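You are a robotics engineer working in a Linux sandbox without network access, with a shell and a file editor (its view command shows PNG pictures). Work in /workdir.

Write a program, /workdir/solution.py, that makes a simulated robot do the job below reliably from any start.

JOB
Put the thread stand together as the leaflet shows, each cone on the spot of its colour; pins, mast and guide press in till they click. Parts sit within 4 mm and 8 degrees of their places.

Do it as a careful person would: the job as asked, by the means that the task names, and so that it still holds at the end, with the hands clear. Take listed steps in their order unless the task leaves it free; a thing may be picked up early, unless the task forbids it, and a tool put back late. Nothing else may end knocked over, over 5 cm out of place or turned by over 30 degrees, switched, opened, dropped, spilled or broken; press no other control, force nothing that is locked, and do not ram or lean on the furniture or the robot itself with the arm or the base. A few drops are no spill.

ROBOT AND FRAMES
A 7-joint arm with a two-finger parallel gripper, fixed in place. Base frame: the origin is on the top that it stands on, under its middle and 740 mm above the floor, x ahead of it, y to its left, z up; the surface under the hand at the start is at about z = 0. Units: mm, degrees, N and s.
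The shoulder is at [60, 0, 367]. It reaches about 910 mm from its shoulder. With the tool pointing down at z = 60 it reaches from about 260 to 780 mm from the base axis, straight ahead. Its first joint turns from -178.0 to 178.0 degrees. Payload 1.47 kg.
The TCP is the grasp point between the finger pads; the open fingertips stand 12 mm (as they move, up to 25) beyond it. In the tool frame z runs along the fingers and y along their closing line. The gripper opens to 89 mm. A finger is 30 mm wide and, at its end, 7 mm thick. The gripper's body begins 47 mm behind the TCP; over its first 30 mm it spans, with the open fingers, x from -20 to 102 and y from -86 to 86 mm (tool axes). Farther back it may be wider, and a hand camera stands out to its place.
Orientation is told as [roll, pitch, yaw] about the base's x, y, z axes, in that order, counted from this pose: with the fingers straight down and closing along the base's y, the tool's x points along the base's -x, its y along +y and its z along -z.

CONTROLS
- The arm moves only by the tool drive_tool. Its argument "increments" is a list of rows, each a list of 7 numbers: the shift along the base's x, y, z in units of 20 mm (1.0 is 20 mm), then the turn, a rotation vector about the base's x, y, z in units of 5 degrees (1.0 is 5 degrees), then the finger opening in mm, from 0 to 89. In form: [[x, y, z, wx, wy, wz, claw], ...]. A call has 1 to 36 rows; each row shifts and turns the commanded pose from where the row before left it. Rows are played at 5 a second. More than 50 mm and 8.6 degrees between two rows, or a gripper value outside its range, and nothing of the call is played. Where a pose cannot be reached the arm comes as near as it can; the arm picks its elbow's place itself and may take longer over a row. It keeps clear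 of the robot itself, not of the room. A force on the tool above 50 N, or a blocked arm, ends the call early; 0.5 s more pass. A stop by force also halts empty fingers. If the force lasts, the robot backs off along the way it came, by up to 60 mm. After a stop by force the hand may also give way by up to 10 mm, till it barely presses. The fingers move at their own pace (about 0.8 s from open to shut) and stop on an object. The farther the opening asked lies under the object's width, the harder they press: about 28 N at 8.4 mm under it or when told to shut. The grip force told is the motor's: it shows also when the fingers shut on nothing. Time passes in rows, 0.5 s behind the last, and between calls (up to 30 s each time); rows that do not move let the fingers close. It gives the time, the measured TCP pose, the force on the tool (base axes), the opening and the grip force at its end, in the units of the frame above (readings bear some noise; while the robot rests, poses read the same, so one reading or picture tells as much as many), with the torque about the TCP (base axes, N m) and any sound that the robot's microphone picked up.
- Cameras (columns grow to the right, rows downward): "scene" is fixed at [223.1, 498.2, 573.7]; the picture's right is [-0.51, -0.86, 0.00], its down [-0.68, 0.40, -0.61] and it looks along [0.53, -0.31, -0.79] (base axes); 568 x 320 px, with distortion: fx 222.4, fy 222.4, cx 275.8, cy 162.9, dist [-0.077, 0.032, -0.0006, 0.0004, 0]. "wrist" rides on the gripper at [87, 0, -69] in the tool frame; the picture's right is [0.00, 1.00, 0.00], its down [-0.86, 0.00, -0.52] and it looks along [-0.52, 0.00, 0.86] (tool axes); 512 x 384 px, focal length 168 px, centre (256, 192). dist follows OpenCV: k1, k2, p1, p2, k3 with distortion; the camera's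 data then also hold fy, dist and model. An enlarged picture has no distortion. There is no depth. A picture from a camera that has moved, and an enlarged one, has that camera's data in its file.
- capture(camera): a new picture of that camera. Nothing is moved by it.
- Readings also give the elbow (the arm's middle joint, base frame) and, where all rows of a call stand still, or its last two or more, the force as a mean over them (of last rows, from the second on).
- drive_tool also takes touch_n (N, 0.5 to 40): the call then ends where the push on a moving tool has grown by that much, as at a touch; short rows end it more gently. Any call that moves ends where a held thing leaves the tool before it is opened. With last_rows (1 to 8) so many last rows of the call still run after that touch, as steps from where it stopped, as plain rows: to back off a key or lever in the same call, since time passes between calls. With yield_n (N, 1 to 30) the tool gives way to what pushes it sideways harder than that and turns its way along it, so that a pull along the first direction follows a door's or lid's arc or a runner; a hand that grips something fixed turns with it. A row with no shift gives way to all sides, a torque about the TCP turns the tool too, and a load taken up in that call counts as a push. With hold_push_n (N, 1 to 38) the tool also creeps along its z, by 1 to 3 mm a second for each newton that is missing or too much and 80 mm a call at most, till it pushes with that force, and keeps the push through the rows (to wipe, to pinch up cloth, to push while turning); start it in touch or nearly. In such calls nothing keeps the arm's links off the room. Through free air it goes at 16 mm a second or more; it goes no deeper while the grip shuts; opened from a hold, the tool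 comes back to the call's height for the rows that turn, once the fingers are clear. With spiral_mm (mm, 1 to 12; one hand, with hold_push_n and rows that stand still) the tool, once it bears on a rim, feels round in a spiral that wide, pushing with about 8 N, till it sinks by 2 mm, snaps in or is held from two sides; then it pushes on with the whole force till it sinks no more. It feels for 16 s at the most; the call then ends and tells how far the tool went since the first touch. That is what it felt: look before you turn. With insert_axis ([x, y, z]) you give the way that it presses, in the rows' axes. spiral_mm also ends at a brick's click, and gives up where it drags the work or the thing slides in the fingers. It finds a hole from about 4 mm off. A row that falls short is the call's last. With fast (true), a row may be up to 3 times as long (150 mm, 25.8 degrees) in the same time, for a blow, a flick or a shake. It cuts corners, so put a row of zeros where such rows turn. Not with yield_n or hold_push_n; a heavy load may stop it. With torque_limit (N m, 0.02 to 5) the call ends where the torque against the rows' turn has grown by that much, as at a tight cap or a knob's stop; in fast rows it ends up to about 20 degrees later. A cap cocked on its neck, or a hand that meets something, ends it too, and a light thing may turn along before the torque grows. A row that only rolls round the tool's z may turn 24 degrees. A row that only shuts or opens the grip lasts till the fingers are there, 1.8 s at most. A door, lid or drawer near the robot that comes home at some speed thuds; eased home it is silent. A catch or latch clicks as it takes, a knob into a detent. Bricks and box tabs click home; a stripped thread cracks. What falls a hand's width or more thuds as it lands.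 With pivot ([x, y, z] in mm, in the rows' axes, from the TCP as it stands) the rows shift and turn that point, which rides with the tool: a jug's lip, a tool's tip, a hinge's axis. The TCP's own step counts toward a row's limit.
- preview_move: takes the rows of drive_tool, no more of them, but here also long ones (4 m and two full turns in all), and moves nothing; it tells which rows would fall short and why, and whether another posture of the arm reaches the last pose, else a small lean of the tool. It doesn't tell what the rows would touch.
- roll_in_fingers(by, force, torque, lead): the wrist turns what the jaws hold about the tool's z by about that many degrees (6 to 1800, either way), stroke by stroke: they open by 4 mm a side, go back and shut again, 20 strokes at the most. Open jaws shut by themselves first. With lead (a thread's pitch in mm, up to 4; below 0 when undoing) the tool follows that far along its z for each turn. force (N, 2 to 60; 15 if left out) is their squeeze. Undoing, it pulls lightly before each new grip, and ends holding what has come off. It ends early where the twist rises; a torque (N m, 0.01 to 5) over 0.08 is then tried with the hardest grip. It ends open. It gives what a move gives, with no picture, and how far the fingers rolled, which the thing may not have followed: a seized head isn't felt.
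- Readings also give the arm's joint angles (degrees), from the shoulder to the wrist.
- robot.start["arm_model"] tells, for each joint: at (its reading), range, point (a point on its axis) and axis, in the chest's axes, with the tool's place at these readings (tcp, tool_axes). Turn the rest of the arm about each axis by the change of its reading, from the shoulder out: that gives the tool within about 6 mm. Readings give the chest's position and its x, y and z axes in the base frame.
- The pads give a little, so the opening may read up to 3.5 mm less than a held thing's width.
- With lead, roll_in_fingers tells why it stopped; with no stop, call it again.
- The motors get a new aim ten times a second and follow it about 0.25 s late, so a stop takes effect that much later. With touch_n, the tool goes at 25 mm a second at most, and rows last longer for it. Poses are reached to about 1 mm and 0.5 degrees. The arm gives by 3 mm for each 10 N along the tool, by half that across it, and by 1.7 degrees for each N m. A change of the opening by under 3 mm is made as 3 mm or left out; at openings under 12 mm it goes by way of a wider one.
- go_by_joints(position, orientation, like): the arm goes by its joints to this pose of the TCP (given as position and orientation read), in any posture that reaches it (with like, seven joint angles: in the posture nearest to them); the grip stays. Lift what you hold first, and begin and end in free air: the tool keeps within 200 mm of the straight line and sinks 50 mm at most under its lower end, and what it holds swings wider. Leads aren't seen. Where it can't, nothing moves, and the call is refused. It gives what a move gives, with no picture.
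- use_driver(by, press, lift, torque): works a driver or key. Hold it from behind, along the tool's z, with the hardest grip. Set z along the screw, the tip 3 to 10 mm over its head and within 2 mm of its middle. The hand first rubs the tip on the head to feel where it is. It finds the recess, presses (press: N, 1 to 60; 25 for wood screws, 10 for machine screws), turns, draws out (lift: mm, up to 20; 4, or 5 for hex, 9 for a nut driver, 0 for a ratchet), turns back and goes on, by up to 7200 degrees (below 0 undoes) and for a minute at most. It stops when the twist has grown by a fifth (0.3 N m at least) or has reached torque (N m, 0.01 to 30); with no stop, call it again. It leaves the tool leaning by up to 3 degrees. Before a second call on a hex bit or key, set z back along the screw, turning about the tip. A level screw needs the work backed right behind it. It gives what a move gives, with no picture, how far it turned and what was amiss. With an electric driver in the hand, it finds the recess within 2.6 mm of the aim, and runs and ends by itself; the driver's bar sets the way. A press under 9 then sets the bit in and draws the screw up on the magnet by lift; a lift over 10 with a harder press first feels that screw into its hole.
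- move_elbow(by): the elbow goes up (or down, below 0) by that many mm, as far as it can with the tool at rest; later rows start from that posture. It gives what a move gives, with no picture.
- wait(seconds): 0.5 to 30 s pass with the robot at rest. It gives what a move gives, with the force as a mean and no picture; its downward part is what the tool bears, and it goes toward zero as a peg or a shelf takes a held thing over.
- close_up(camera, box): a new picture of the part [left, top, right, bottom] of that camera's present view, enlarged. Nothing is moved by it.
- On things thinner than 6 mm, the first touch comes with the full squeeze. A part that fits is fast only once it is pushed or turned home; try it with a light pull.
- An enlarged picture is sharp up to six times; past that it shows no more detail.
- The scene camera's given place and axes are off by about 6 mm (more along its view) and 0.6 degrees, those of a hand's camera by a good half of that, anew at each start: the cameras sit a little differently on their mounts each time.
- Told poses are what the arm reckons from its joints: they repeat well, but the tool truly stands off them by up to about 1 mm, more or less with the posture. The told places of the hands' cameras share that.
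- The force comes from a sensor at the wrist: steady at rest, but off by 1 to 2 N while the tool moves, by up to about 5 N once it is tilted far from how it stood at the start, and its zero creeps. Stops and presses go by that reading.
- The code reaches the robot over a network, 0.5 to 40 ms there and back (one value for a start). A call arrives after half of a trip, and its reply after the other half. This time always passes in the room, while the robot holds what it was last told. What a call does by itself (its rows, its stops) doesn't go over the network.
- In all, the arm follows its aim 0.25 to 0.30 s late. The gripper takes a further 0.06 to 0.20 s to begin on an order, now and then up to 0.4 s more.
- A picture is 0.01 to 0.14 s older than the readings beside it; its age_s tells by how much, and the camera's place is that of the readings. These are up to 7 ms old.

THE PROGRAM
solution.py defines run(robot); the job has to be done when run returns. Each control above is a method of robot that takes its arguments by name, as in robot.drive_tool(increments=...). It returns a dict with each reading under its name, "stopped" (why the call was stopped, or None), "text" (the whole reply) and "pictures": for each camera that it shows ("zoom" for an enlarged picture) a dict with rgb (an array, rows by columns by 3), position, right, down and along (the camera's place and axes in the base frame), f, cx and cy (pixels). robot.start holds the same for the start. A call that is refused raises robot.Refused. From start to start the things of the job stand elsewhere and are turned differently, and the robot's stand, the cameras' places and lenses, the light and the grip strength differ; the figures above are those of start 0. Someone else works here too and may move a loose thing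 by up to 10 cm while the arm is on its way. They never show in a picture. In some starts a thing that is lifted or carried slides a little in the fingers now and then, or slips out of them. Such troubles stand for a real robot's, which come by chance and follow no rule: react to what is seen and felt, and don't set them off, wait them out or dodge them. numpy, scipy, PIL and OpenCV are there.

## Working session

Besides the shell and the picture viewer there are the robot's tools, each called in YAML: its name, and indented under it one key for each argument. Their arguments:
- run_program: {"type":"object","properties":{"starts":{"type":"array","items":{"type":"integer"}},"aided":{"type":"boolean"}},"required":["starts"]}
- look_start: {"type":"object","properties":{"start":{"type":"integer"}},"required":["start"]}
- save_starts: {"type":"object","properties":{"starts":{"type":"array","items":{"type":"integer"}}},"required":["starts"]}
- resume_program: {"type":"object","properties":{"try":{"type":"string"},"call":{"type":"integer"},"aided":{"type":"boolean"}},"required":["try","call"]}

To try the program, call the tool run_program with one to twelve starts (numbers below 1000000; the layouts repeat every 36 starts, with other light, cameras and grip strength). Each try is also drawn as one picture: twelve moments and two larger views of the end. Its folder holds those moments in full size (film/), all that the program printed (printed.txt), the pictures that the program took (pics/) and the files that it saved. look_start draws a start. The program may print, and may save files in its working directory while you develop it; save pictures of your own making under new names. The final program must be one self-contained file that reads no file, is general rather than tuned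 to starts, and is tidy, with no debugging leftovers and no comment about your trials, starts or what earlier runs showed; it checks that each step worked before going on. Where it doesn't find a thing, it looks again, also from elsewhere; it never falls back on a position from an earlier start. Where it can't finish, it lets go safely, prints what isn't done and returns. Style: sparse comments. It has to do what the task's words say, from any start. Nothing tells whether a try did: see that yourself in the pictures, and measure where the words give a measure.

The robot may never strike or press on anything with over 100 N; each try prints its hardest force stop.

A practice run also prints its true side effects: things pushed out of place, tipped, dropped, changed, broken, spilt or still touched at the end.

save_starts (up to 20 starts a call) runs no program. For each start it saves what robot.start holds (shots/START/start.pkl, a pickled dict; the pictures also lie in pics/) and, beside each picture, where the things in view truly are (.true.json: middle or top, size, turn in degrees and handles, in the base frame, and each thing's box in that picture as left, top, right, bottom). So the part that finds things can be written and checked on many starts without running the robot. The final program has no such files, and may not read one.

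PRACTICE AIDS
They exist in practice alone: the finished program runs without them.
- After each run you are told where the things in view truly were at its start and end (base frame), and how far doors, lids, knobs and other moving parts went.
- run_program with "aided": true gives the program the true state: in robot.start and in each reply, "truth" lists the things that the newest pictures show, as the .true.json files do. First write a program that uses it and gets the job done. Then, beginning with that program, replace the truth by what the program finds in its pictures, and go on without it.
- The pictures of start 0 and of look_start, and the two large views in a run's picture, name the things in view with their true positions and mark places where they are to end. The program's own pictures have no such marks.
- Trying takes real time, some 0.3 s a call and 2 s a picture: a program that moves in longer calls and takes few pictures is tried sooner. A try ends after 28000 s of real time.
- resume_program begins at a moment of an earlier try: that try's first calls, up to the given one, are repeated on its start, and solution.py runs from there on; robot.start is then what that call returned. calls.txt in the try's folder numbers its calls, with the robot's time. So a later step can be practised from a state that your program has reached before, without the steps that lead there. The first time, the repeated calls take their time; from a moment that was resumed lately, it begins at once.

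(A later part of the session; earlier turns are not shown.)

View /workdir/dev/m_scene0.png

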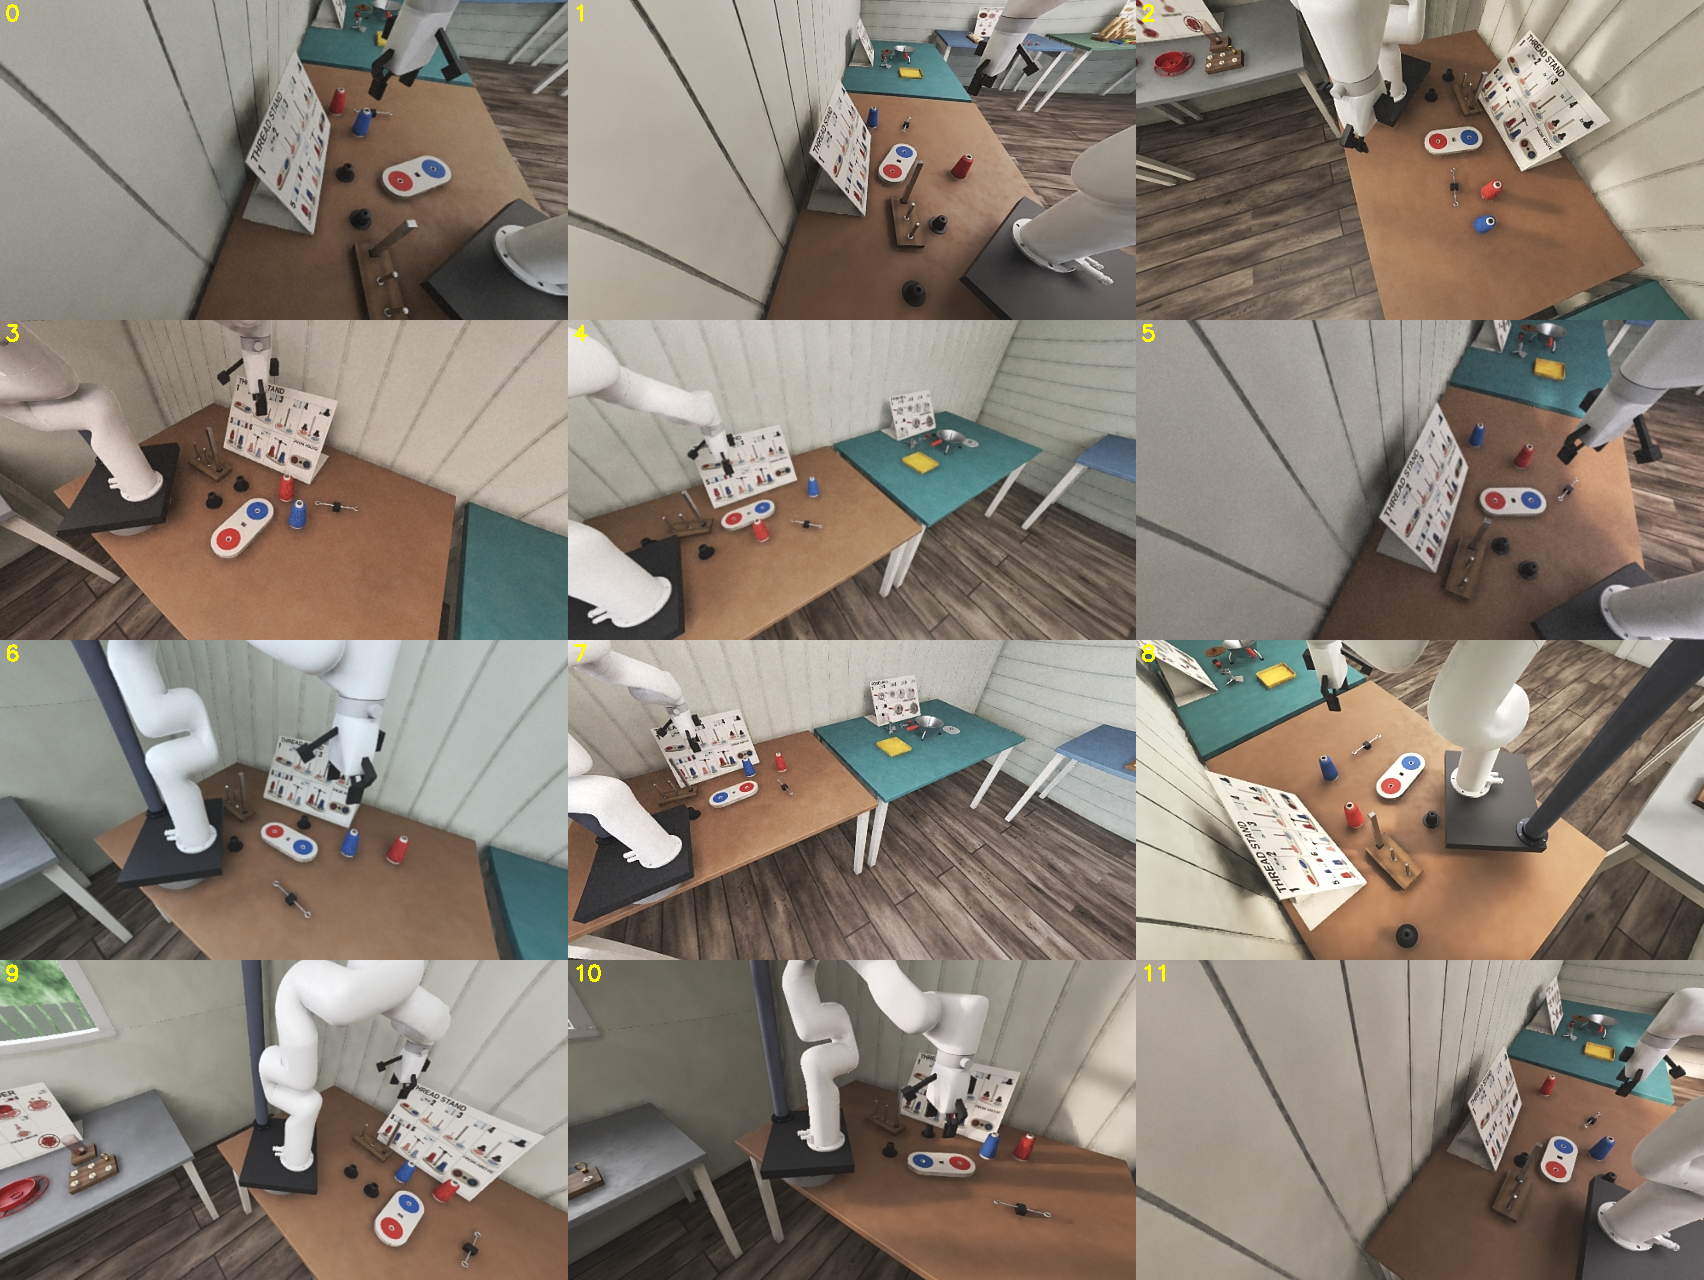

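View /workdir/dev/m_wrist0.png

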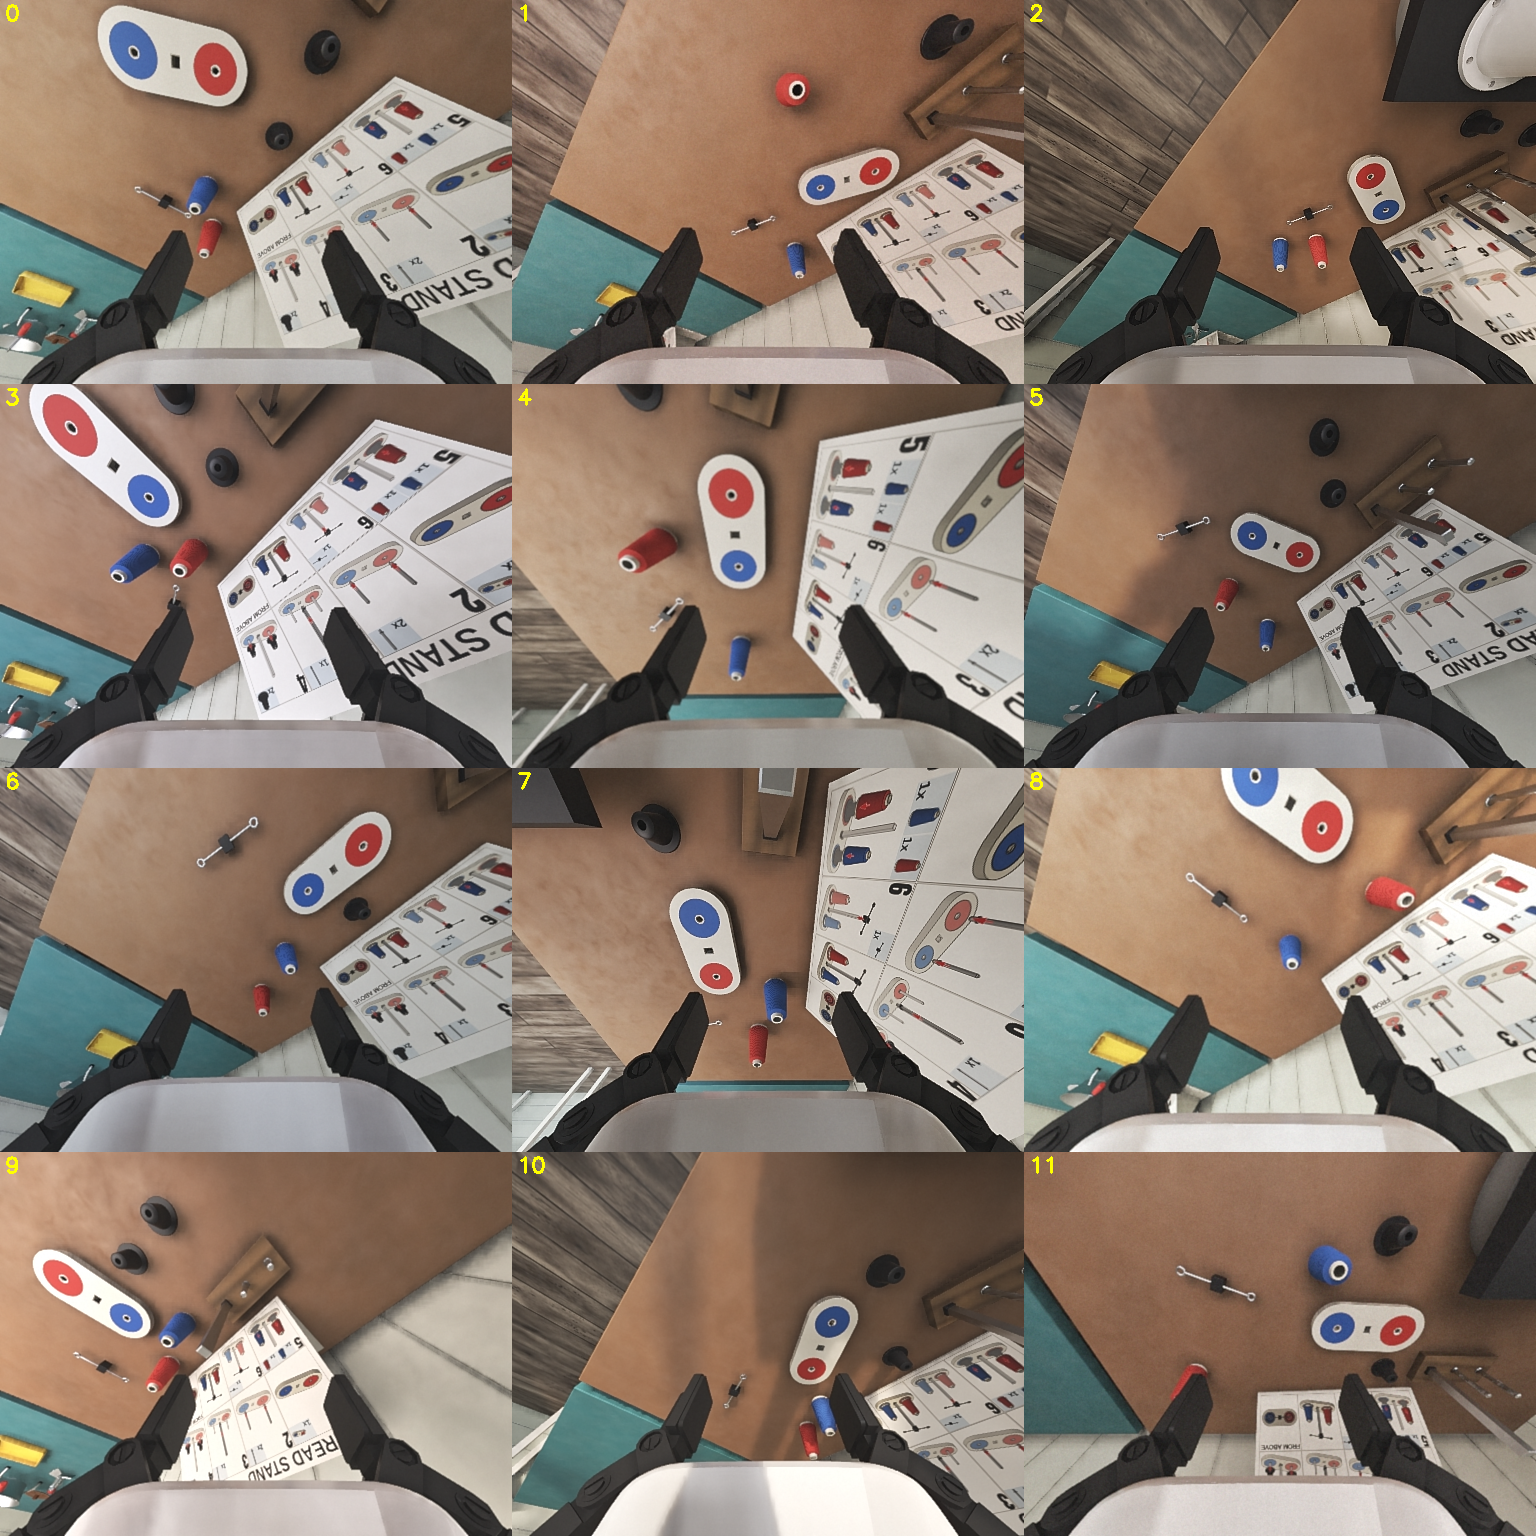

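```bash
cd /workdir; cat > dev/lib0.py <<'E'
import numpy as np, pickle
from scipy.spatial.transform import Rotation as Rot
R0=np.diag([-1.,1,-1])
def rot(o): return Rot.from_euler('xyz',o,degrees=True).as_matrix()@R0
def ori(R): return Rot.from_matrix(R@R0).as_euler('xyz',degrees=True)
class A:
    def __init__(s,robot):
        s.r=robot; s.st=robot.start; s.w=89; s.n=0
    @property
    def p(s): return np.array(s.st['position'],float)
    @property
    def R(s): return rot(s.st['orientation'])
    def rows(s,p,R,w=None,step=45,p0=None,Ra=None):
        if w is None: w=s.w
        d=np.array(p)-(s.p if p0 is None else p0); rv=Rot.from_matrix(R@(s.R if Ra is None else Ra).T).as_rotvec(degrees=True)
        n=int(max(1,np.ceil(np.linalg.norm(d)/step),np.ceil(np.linalg.norm(rv)/8)))
        return [list(d/n/20)+list(rv/n/5)+[w]]*n
    def go(s,p,R=None,w=None,step=45,**k):
        if R is None: R=s.R
        if w is not None: s.w=w
        rows=s.rows(p,R,w,step)
        for i in range(0,len(rows),36):
            s.st=s.r.drive_tool(increments=rows[i:i+36],**k)
        print('go',np.round(p,1),np.round(ori(R),1),'->',s.st['position'],s.st['orientation'],s.st['ft_force'],s.st['width'],s.st['stopped'],s.st['joint angles'])
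        return s.st
def project(c,P):
    d=np.array(P,float)-c['position']
    z=d@c['along']
    return np.stack([c['cx']+c['f']*(d@c['right'])/z,c['cy']+c['f']*(d@c['down'])/z],-1)
def things(st):
    T={}
    for t in st['truth']: T.setdefault(t['name'],[]).append(t)
    return T
E
cat dev/lib0.py > solution.py; cat >> solution.py <<'E'
def run(robot):
    a=A(robot)
    print(robot.start['truth'])
    T=things(robot.start)
    def zoom(P,h):
        c=robot.capture(camera='wrist')
        print(c['text'])
        u,v=project(c['pictures']['wrist'],P)
        z=robot.close_up(camera='wrist',box=[int(u-h),int(v-h*.75),int(u+h),int(v+h*.75)])
        print(z['text']); print({k:(v if k!='rgb' else v.shape) for k,v in z['pictures']['zoom'].items()})
    r=a.go([380,30,300],rot([0,0,45]))
    print(r['text'],r.keys(),r['pictures'].keys() if 'pictures' in r else None)
    a.go([400,70,260],rot([0,-25,45]))
    c=robot.capture(camera='wrist')
    for box in ([100,0,412,234],[60,0,260,150],[160,0,360,150],[260,0,460,150],[60,100,260,250],[160,100,360,250],[260,100,460,250]):
        robot.close_up(camera='wrist',box=box)
    a.go([380,30,300],rot([0,0,0]))
    a.go([328,-54,130],rot([0,0,0]))
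    zoom([328,-54,21],60)
    a.go([450,123,150],rot([0,0,0]))
    zoom([450,123,23],50)
    a.go([500,-100,170],rot([0,0,0]))
    zoom([566,-44,50],60)
    a.go([600,-154,150],rot([0,0,0]))
    zoom([608,-154,11],60)
    a.go([600,-154,70],rot([0,0,-37]))
    zoom([608,-154,11],45)
    a.go([500,-54,300],rot([0,0,0]))
    a.go([300,150,300],rot([0,0,60]))
    a.go([200,280,280],rot([0,0,60]))
    zoom([180,261,70],90)
    zoom([180,261,70],45)
    zoom([232,231,200],45)
    zoom([232,231,22],45)
E
```

```text
(no output)
```

run_program:
  starts: [0]
  aided: true

```text
start 0: the program ran to its end; ended at 19 s after 37 calls; force stops 0; side effects: none; picture: runs/004_start0/film.png
truly, at the start (base frame, mm): thread stand base middle [328.0, -54.0, 11.0], turned -101.0 degrees; cone holder middle [450.0, 123.0, 23.0], turned -101.0 degrees; red thread cone middle [698.0, -48.0, 50.0], turned -16.0 degrees; cone holder middle [316.0, 186.0, 23.0], turned 98.0 degrees; blue thread cone middle [566.0, -44.0, 50.0], turned -152.0 degrees; spool pin middle [128.0, 291.0, 57.0], turned -30.0 degrees; spool pin middle [180.0, 261.0, 57.0], turned -30.0 degrees; stand mast middle [232.0, 231.0, 111.0], turned -30.0 degrees; thread guide middle [608.0, -154.0, 11.0], turned -127.0 degrees; leaflet middle [565.0, 239.0, 133.0], turned -45.0 degrees; parts board middle [180.0, 261.0, 11.0], turned -30.0 degrees
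truly, at the end (base frame, mm): thread stand base middle [328.0, -54.0, 11.0], turned -101.0 degrees; cone holder middle [450.0, 123.0, 23.0], turned -101.0 degrees; red thread cone middle [698.0, -48.0, 50.0], turned -16.0 degrees; cone holder middle [316.0, 186.0, 23.0], turned 98.0 degrees; blue thread cone middle [566.0, -44.0, 50.0], turned -152.0 degrees; spool pin middle [128.0, 291.0, 57.0], turned -30.0 degrees; spool pin middle [180.0, 261.0, 57.0], turned -30.0 degrees; stand mast middle [232.0, 231.0, 111.0], turned -30.0 degrees; thread guide middle [514.0, -189.0, 11.0], turned -116.0 degrees; parts board middle [180.0, 261.0, 11.0], turned -30.0 degrees; leaflet middle [565.0, 239.0, 133.0], turned -45.0 degrees
-0.2, 0.1, 0.2] 88.8 None [107.0, -68.6, -102.4, 101.2, -70.6, 74.2, -156.8]
taken
4.27 times; it has an f, cx and cy of its own
{'position': array([ 511.7, -154.5,  219.4]), 'right': array([0.0026, 1.    , 0.0041]), 'down': array([ 0.8538, -0.0043,  0.5207]), 'along': array([ 0.5207,  0.0022, -0.8538]), 'f': 715.2, 'cx': 260.3, 'cy': 277.3, 'age_s': 0.018, 'rgb': (384, 512, 3)}
go [ 600 -154   70] [  0.   0. -37.] -> [601.1, -153.7, 70.0] [-0.2, 0.0, -37.0] [0.1, -0.1, 0.2] 88.8 None [111.3, -72.1, -112.3, 99.8, -74.8, 66.1, -118.6]
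taken
5.65 times; it has an f, cx and cy of its own
{'position': array([ 531.5, -101.2,  139.7]), 'right': array([ 0.6026,  0.7981, -0.0046]), 'down': array([ 0.6841, -0.5135,  0.518 ]), 'along': array([ 0.411 , -0.3153, -0.8554]), 'f': 946.6, 'cx': 233.4, 'cy': 118.6, 'age_s': 0.024, 'rgb': (384, 512, 3)}
go [500 -54 300] [0. 0. 0.] -> [499.2, -54.6, 300.4] [-0.3, 0.1, 0.0] [0.1, 0.0, 0.1] 88.8 None [91.3, -57.5, -75.7, 120.6, -55.3, 84.8, -145.5]
go [300 150 300] [ 0.  0. 60.] -> [300.2, 150.2, 300.3] [0.0, 0.0, 60.3] [0.1, 0.1, 0.0] 88.8 None [99.9, -66.5, -52.2, 149.4, -46.5, 86.7, -164.2]
go [200 280 280] [ 0.  0. 60.] -> [200.7, 280.6, 279.4] [0.0, 0.1, 59.7] [0.1, -0.1, -0.1] 88.8 None [122.8, -47.3, -52.9, 148.6, -38.6, 69.7, -143.2]
taken
2.84 times; it has an f, cx and cy of its own
{'position': array([156.7, 205.3, 349.6]), 'right': array([-0.8634,  0.5046,  0.0016]), 'down': array([0.4329, 0.7391, 0.516 ]), 'along': array([ 0.2591,  0.4462, -0.8566]), 'f': 476.8, 'cx': 244.6, 'cy': 358.4, 'age_s': 0.015, 'rgb': (384, 512, 3)}
taken
5.65 times; it has an f, cx and cy of its own
{'position': array([156.8, 205.2, 349.6]), 'right': array([-0.8633,  0.5047,  0.002 ]), 'down': array([0.4331, 0.7388, 0.5163]), 'along': array([ 0.259 ,  0.4467, -0.8564]), 'f': 946.6, 'cx': 233.4, 'cy': 519.5, 'age_s': 0.018, 'rgb': (384, 512, 3)}
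taken
5.69 times; it has an f, cx and cy of its own
{'position': array([156.8, 205.1, 349.6]), 'right': array([-0.8633,  0.5047,  0.0022]), 'down': array([0.4332, 0.7386, 0.5165]), 'along': array([ 0.259 ,  0.4469, -0.8563]), 'f': 953.6, 'cx': 574.6, 'cy': 348.4, 'age_s': 0.022, 'rgb': (384, 512, 3)}
taken
5.65 times; it has an f, cx and cy of its own
{'position': array([156.9, 205.1, 349.6]), 'right': array([-0.8633,  0.5048,  0.0024]), 'down': array([0.4333, 0.7385, 0.5166]), 'along': array([ 0.259 ,  0.447 , -0.8562]), 'f': 946.6, 'cx': 419.8, 'cy': 553.4, 'age_s': 0.025, 'rgb': (384, 512, 3)}
```

```bash
cd /workdir; ls runs/004_start0 runs/004_start0/pics | grep -v json; head -c 3500 runs/004_start0/printed.txt | tail -c 1500; cat runs/004_start0/calls.txt | cut -c1-150 | head -20
```

```text
runs/004_start0:
calls.txt
film
film.png
pics
printed.txt
solution.py

runs/004_start0/pics:
000_scene.png
000_wrist.png
003_wrist.png
004_zoom.png
005_zoom.png
006_zoom.png
007_zoom.png
008_zoom.png
009_zoom.png
010_zoom.png
014_wrist.png
015_zoom.png
017_wrist.png
018_zoom.png
021_wrist.png
022_zoom.png
024_wrist.png
025_zoom.png
027_wrist.png
028_zoom.png
033_wrist.png
034_zoom.png
035_wrist.png
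036_zoom.png
037_wrist.png
038_zoom.png
039_wrist.png
040_zoom.png
sition: [-0.0, -0.1, 366.9]
chest axes: [[1.0, 0.0, 0.0], [0.0, 1.0, 0.0], [0.0, 0.0, 1.0]] dict_keys(['stopped', 'text', 'clock', 'position', 'orientation', 'ft_force', 'torque', 'width', 'grasp_force', 'joint angles', 'elbow', "joints allow a turn about the tool's z of", 'chest position', 'chest axes', 'truth', 'pictures']) dict_keys([])
go [400  70 260] [  0. -25.  45.] -> [400.3, 70.9, 260.0] [0.2, -24.5, 44.5] [0.0, -0.3, -0.4] 88.8 None [72.9, -80.5, -69.6, 158.5, -71.3, 64.2, -170.8]
go [380  30 300] [0. 0. 0.] -> [379.7, 29.8, 300.3] [0.1, -0.2, 0.2] [0.2, 0.3, 0.0] 88.8 None [77.5, -60.0, -57.3, 143.8, -47.3, 82.5, -132.7]
go [328 -54 130] [0. 0. 0.] -> [327.2, -54.0, 128.7] [0.2, -0.1, 0.3] [-0.2, 0.3, -0.4] 88.8 None [60.4, -64.3, -86.8, 161.7, -78.4, 66.5, -139.9]
taken
4.27 times; it has an f, cx and cy of its own
{'position': array([240.1, -54.7, 198.5]), 'right': array([-0.0046,  1.    ,  0.0033]), 'down': array([0.855 , 0.0023, 0.5186]), 'along': array([ 0.5186,  0.0051, -0.855 ]), 'f': 715.2, 'cx': 260.3, 'cy': 256.0, 'age_s': 0.029, 'rgb': (384, 512, 3)}
go [450 123 150] [0. 0. 0.] -> [451.2, 123.2, 151.3] [-0.3, 0.2, -0.1] [0.3, 0.1, 0.1] 88.8 None [115.4, -60.0, -94.1, 134.9, -70.2, 66.9, -114.8]
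taken
5.12 times; it has an f, cx and cy of its own
{'position': array([364.2, 123.3, 221.4]), 'right': array([ 0.0023,  1.    , -0.0037]), 'down': array([ 8.572e-01, -1.000e-04,  5.150e-01]), 'along': array([ 0.515 , -0.0044, -0.8572]), 'f': 858.2, 'cx': 256.0, '1 1.8 s drive_tool
2 3.1 s drive_tool
3 3.2 s capture
4 3.2 s close_up
5 3.2 s close_up
6 3.3 s close_up
7 3.3 s close_up
8 3.3 s close_up
9 3.4 s close_up
10 3.4 s close_up
11 5.4 s drive_tool
12 7.0 s drive_tool
13 7.0 s capture
14 7.0 s close_up
15 8.6 s drive_tool
16 8.6 s capture
17 8.6 s close_up
18 10.4 s drive_tool
19 10.4 s capture
20 10.5 s close_up
```

```bash
cd /workdir; cat > dev/tile.py <<'E'
import sys,cv2,numpy as np,os
out=sys.argv[1]; n=int(sys.argv[2]); fs=sys.argv[3:]
T=[]
for f in fs:
    im=cv2.imread(f); im=cv2.resize(im,(512,384)) if im.shape[:2]!=(384,512) else im
    cv2.putText(im,os.path.basename(f)[:-4],(5,15),0,.5,(0,255,255),1); T.append(im)
while len(T)%n: T.append(T[0]*0)
cv2.imwrite(out,np.vstack([np.hstack(T[i:i+n]) for i in range(0,len(T),n)]))
E
P=runs/004_start0/pics; python3 dev/tile.py dev/a.png 3 $P/003_wrist.png $P/004_zoom.png $P/014_wrist.png $P/00{5,6,7,8,9}_zoom.png $P/010_zoom.png; python3 dev/tile.py dev/b.png 3 $P/0{15,18,22,25,28,34,36,38,40}_zoom.png; grep -B12 -A3 "joints allow" runs/004_start0/printed.txt | cut -c1-200 | head -20
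```

```text
[{'name': 'thread stand base', 'centre': [328.0, -54.0, 11.0], 'size': [232.0, 104.0, 21.0], 'yaw': -101.0, 'tilt': 0, 'foot_top_z': [0.0, 21.0]}, {'name': 'cone holder', 'centre': [450.0, 123.0, 23.0
go [380  30 300] [ 0.  0. 45.] -> [379.9, 29.8, 299.5] [-0.1, -0.2, 45.2] [0.4, -0.1, 0.0] 88.8 None [80.2, -63.5, -58.2, 143.5, -49.8, 85.3, -175.5]
clock: 1.8
position: [379.9, 29.8, 299.5]
orientation: [-0.1, -0.2, 45.2]
ft_force: [0.4, -0.1, 0.0]
torque: [0.0, 0.06, 0.0]
width: 88.8
grasp_force: 0.0
joint angles: [80.2, -63.5, -58.2, 143.5, -49.8, 85.3, -175.5]
elbow: [61.0, -254.2, 522.9]
joints allow a turn about the tool's z of: [360.0, -10.0]
chest position: [-0.0, -0.1, 366.9]
chest axes: [[1.0, 0.0, 0.0], [0.0, 1.0, 0.0], [0.0, 0.0, 1.0]] dict_keys(['stopped', 'text', 'clock', 'position', 'orientation', 'ft_force', 'torque', 'width', 'grasp_force', 'joint angles', 'elbow',
go [400  70 260] [  0. -25.  45.] -> [400.3, 70.9, 260.0] [0.2, -24.5, 44.5] [0.0, -0.3, -0.4] 88.8 None [72.9, -80.5, -69.6, 158.5, -71.3, 64.2, -170.8]
go [380  30 300] [0. 0. 0.] -> [379.7, 29.8, 300.3] [0.1, -0.2, 0.2] [0.2, 0.3, 0.0] 88.8 None [77.5, -60.0, -57.3, 143.8, -47.3, 82.5, -132.7]
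go [328 -54 130] [0. 0. 0.] -> [327.2, -54.0, 128.7] [0.2, -0.1, 0.3] [-0.2, 0.3, -0.4] 88.8 None [60.4, -64.3, -86.8, 161.7, -78.4, 66.5, -139.9]
```

View /workdir/dev/a.png

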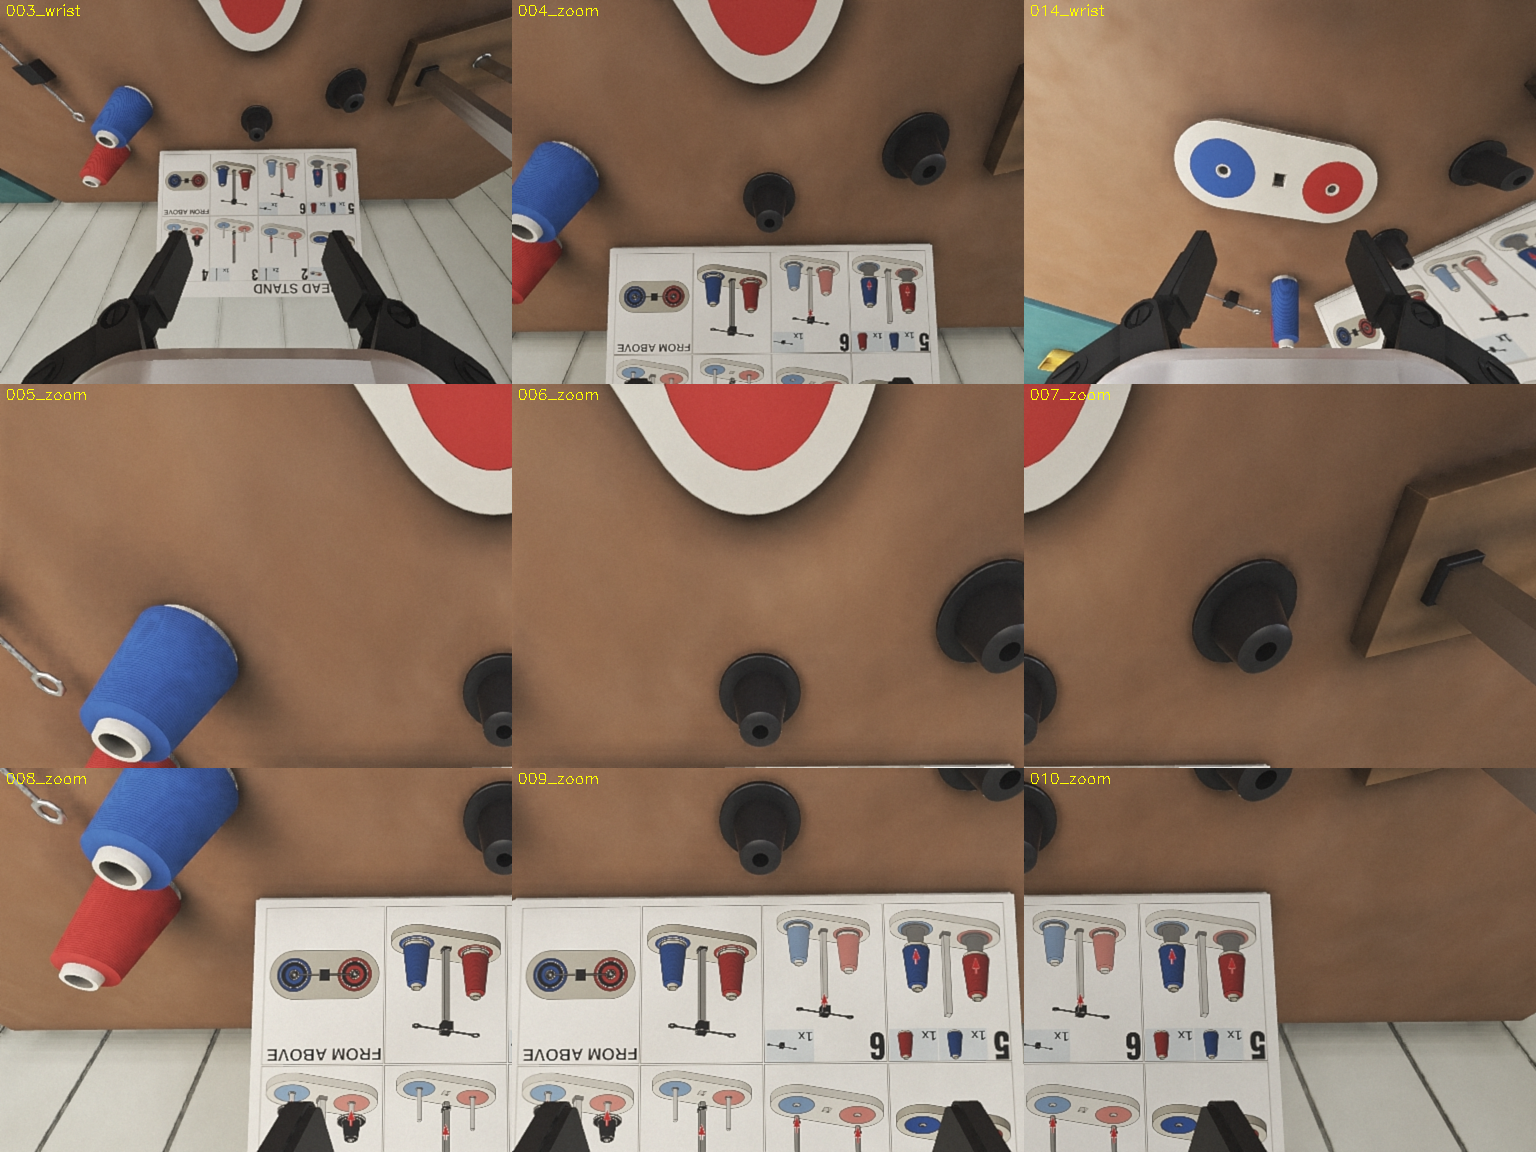

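View /workdir/dev/b.png

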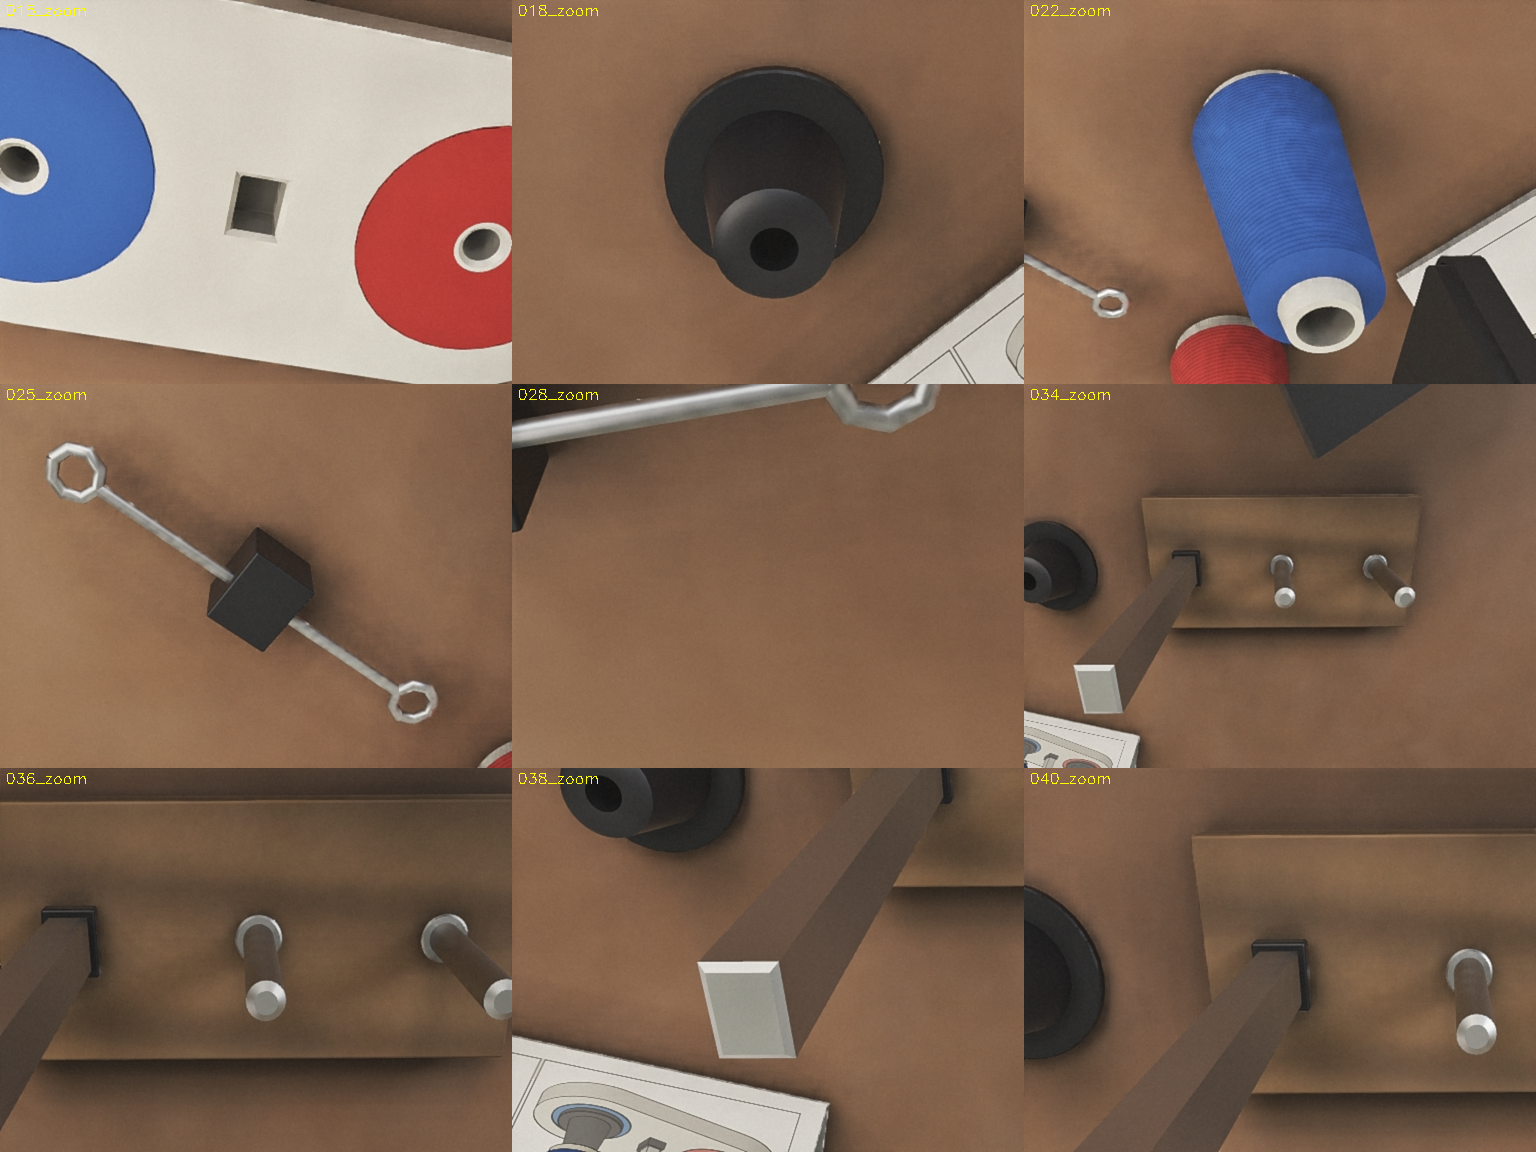

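```bash
cd /workdir; python3 -c "import torch" ; python3 -c "import sklearn"; python3 -c "import matplotlib; print(matplotlib.__version__)"; which gcc cc; sed -n '/== 3 /,/== 4 /p' dev/layouts.txt; cat runs/004_start0/pics/015_zoom.json; cat dev/lib0.py > solution.py; cat >> solution.py <<'E'
def run(robot):
    a=A(robot)
    log=[]
    def zoom(P,h,cam='wrist',tag=''):
        if cam=='wrist':
            R=a.R; c=dict(position=a.p+R@[87,0,-69],right=R@[0,1,0],down=R@[-.856,0,-.517],along=R@[-.517,0,.856],f=167.6,cx=256,cy=192); k=.75
        else: c=robot.start['pictures']['scene']; k=320/568
        u,v=project(c,P)
        try:
            z=robot.close_up(camera=cam,box=[int(u-h),int(v-h*k),int(u+h),int(v+h*k)])
        except robot.Refused as e:
            print('refused',e); return
        log.append(dict(tag=tag,P=P,pic=z['pictures']['zoom'],st={k:v for k,v in a.st.items() if k!='pictures'}))
        print(tag,z['text'],list(z.keys()))
    T=things(robot.start)
    L=T['leaflet'][0]['centre']
    a.go([400,50,400],rot([0,0,0]))
    print(robot.preview_move(increments=[[0,0,0,0,0,18,89]])['text'])
    print(robot.preview_move(increments=[[30,0,0,0,0,0,89]]))
    a.st=robot.go_by_joints(position=[400,0,400],orientation=[0,0,180],like=[0,-20,0,120,0,80,0]); print(a.st['text'])
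    zoom(L,60,'scene','leaflet')
    a.go([400,-250,330],rot([0,0,180]))
    zoom(a.p+[0,0,110],170,'scene','hand')
    zoom(a.p+[0,0,40],110,'scene','hand')
    a.go([400,-250,330],rot([0,0,90]))
    zoom(a.p+[0,0,110],170,'scene','hand')
    zoom(a.p+[0,0,40],110,'scene','hand')
    for w in (60,30,0):
        a.go([400,-250,330],rot([0,0,90]),w=w); a.st=robot.wait(seconds=1)
        zoom(a.p+[0,0,40],110,'scene','hand')
        zoom(a.p,80,'wrist','fing')
    a.go([400,0,400],rot([0,0,90]),w=89)
    a.go([400,100,350],rot([0,-15,45]))
    a.go([400,100,350],rot([0,-10,45]),w=0)
    robot.capture(camera='wrist')
    a.go([400,0,400],rot([0,0,90]))
    a.go([400,0,400],rot([0,0,180]))
    a.go([420,130,330],rot([0,0,225]))
    a.go([420,130,330],rot([0,75,225]))
    robot.capture(camera='wrist')
    zoom(L,110,'wrist','leaflet')
    for d in ((-70,70,70),(70,-70,70),(-130,10,-70),(10,-130,-70)):
        zoom(np.array(L)+d,55,'wrist','leaflet')
    pickle.dump(log,open('log.pkl','wb'))
E
```

```text
== 3 [452.9, 96.1, 286.1] [0.0, 0.0, 0.0] [90.3, -31.0, -69.6, 132.5, -32.6, 63.4, -140.3] [ 400.7 -496.1  574. ] (320, 568, 3) 212.2 167.6 [0.1, 0.0, 367.1]
    thread stand base [358.0, -142.0, 11.0] [232.0, 104.0, 21.0] 42.0 0 [0.0, 21.0]
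    cone holder [362.0, 35.0, 23.0] [58.0, 58.0, 45.0] -54.0 0 [0.0, 45.0]
    red thread cone [514.0, -40.0, 50.0] [55.0, 55.0, 100.0] 38.0 0 [0.0, 100.0]
    cone holder [263.0, -24.0, 23.0] [58.0, 58.0, 45.0] 165.0 0 [0.0, 45.0]
    blue thread cone [526.0, -151.0, 50.0] [55.0, 55.0, 100.0] -143.0 0 [0.0, 100.0]
    spool pin [203.0, 198.0, 57.0] [15.0, 15.0, 95.0] -47.0 0 [9.0, 104.0]
    spool pin [244.0, 154.0, 57.0] [15.0, 15.0, 95.0] -47.0 0 [9.0, 104.0]
    stand mast [286.0, 111.0, 111.0] [17.0, 21.0, 203.0] -47.0 0 [9.0, 212.0]
    thread guide [668.0, -125.0, 11.0] [148.0, 26.0, 22.0] 158.0 0 [0.0, 22.0]
    leaflet [519.0, 209.0, 133.0] [420.0, 193.0, 265.0] -42.0 0 [0.0, 265.0]
    parts board [244.0, 154.0, 11.0] [170.0, 80.0, 22.0] -47.0 0 [0.0, 22.0]
== 4 [384.9, 327.1, 247.9] [0.0, -0.1, -0.1] [38.5, 4.0, 6.8, 126.0, -0.7, 49.9, -134.2] [ 402.5 -496.2  734.6] (320, 568, 3) 212.6 167.6 [-0.0, -0.1, 367.1]
{"position": [240.1, -54.7, 198.5], "right": [-0.0046, 1.0, 0.0033], "down": [0.855, 0.0023, 0.5186], "along": [0.5186, 0.0051, -0.855], "f": 715.2, "cx": 260.3, "cy": 256.0, "age_s": 0.029}Traceback (most recent call last):
  File "<string>", line 1, in <module>
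    import torch
ModuleNotFoundError: No module named 'torch'
Traceback (most recent call last):
  File "<string>", line 1, in <module>
    import sklearn
ModuleNotFoundError: No module named 'sklearn'
Traceback (most recent call last):
  File "<string>", line 1, in <module>
    import matplotlib; print(matplotlib.__version__)
    ^^^^^^^^^^^^^^^^^
ModuleNotFoundError: No module named 'matplotlib'
which: no gcc in (/usr/local/sbin:/usr/local/bin:/usr/sbin:/usr/bin:/sbin:/bin)
which: no cc in (/usr/local/sbin:/usr/local/bin:/usr/sbin:/usr/bin:/sbin:/bin)
```

run_program:
  starts: [3]
  aided: true

```text
start 3: the program ran to its end; ended at 34 s after 37 calls; force stops 0; side effects: none; picture: runs/005_start3/film.png
truly, at the start (base frame, mm): thread stand base middle [358.0, -142.0, 11.0], turned 42.0 degrees; cone holder middle [362.0, 35.0, 23.0], turned -54.0 degrees; red thread cone middle [514.0, -40.0, 50.0], turned 38.0 degrees; cone holder middle [263.0, -24.0, 23.0], turned 165.0 degrees; blue thread cone middle [526.0, -151.0, 50.0], turned -143.0 degrees; spool pin middle [203.0, 198.0, 57.0], turned -47.0 degrees; spool pin middle [244.0, 154.0, 57.0], turned -47.0 degrees; stand mast middle [286.0, 111.0, 111.0], turned -47.0 degrees; thread guide middle [668.0, -125.0, 11.0], turned 158.0 degrees; leaflet middle [519.0, 209.0, 133.0], turned -42.0 degrees; parts board middle [244.0, 154.0, 11.0], turned -47.0 degrees
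truly, at the end (base frame, mm): thread stand base middle [358.0, -142.0, 11.0], turned 42.0 degrees; cone holder middle [362.0, 35.0, 23.0], turned -54.0 degrees; red thread cone middle [514.0, -40.0, 50.0], turned 38.0 degrees; cone holder middle [263.0, -24.0, 23.0], turned 165.0 degrees; blue thread cone middle [526.0, -151.0, 50.0], turned -143.0 degrees; spool pin middle [203.0, 198.0, 57.0], turned -47.0 degrees; spool pin middle [244.0, 154.0, 57.0], turned -47.0 degrees; stand mast middle [286.0, 111.0, 111.0], turned -47.0 degrees; thread guide middle [668.0, -125.0, 11.0], turned 158.0 degrees; leaflet middle [519.0, 209.0, 133.0], turned -42.0 degrees; parts board middle [244.0, 154.0, 11.0], turned -47.0 degrees
.2, 126.2, -3.2, 62.9, 56.3]
hand 2.48 times; it has an f, cx and cy of its own ['stopped', 'text', '2.48 times; it has an f, cx and cy of its own', 'truth', 'pictures']
fing 3.20 times; it has an f, cx and cy of its own ['stopped', 'text', '3.20 times; it has an f, cx and cy of its own', 'truth', 'pictures']
go [ 400 -250  330] [ 0.  0. 90.] -> [399.7, -249.6, 329.5] [0.0, 0.0, 90.0] [0.2, 0.1, -0.2] 0.0 None [-18.2, -9.5, -17.2, 126.4, -3.2, 62.7, 56.3]
hand 2.50 times; it has an f, cx and cy of its own ['stopped', 'text', '2.50 times; it has an f, cx and cy of its own', 'truth', 'pictures']
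fing 3.20 times; it has an f, cx and cy of its own ['stopped', 'text', '3.20 times; it has an f, cx and cy of its own', 'truth', 'pictures']
go [400   0 400] [ 0.  0. 90.] -> [400.4, -1.3, 400.2] [-0.2, 0.0, 90.1] [0.1, 0.1, 0.0] 88.7 None [-7.2, -27.4, 5.6, 130.8, 2.7, 76.3, 87.1]
go [400 100 350] [  0. -15.  45.] -> [400.5, 99.7, 349.8] [0.0, -14.8, 44.8] [0.4, 0.5, 0.2] 88.7 None [-9.0, -35.2, 18.2, 146.5, 23.2, 57.4, 131.4]
go [400 100 350] [  0. -10.  45.] -> [398.7, 101.1, 350.2] [-0.1, -10.4, 45.1] [-0.2, 0.3, 0.1] 0.0 None [-10.2, -33.1, 20.5, 143.5, 19.7, 60.8, 134.2]
go [400   0 400] [ 0.  0. 90.] -> [399.9, 0.6, 400.6] [0.1, 0.1, 90.2] [-0.1, 0.3, 0.3] 0.0 None [-8.2, -27.3, 6.7, 130.5, 3.1, 76.8, 86.8]
go [400   0 400] [  0.   0. 180.] -> [399.7, 0.8, 398.8] [0.2, 0.1, 180.0] [0.0, 0.2, 0.1] 0.0 None [10.1, -27.6, -7.9, 131.0, -4.0, 76.3, 4.0]
go [420 130 330] [   0.    0. -135.] -> [420.2, 130.2, 329.8] [-0.3, -0.1, -135.3] [-0.1, 0.1, 0.1] 0.0 None [23.9, -16.5, -3.8, 133.4, -1.0, 63.2, -24.0]
go [420 130 330] [   0.   75. -135.] -> [420.7, 129.3, 330.0] [0.4, 75.3, -134.8] [0.3, 0.2, -0.1] 0.0 None [71.0, -73.8, -75.6, 180.2, 14.6, -25.4, -83.2]
leaflet 2.33 times; it has an f, cx and cy of its own ['stopped', 'text', '2.33 times; it has an f, cx and cy of its own', 'truth', 'pictures']
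leaflet 4.63 times; it has an f, cx and cy of its own ['stopped', 'text', '4.63 times; it has an f, cx and cy of its own', 'truth', 'pictures']
leaflet 4.63 times; it has an f, cx and cy of its own ['stopped', 'text', '4.63 times; it has an f, cx and cy of its own', 'truth', 'pictures']
leaflet 4.63 times; it has an f, cx and cy of its own ['stopped', 'text', '4.63 times; it has an f, cx and cy of its own', 'truth', 'pictures']
leaflet 4.63 times; it has an f, cx and cy of its own ['stopped', 'text', '4.63 times; it has an f, cx and cy of its own', 'truth', 'pictures']
```

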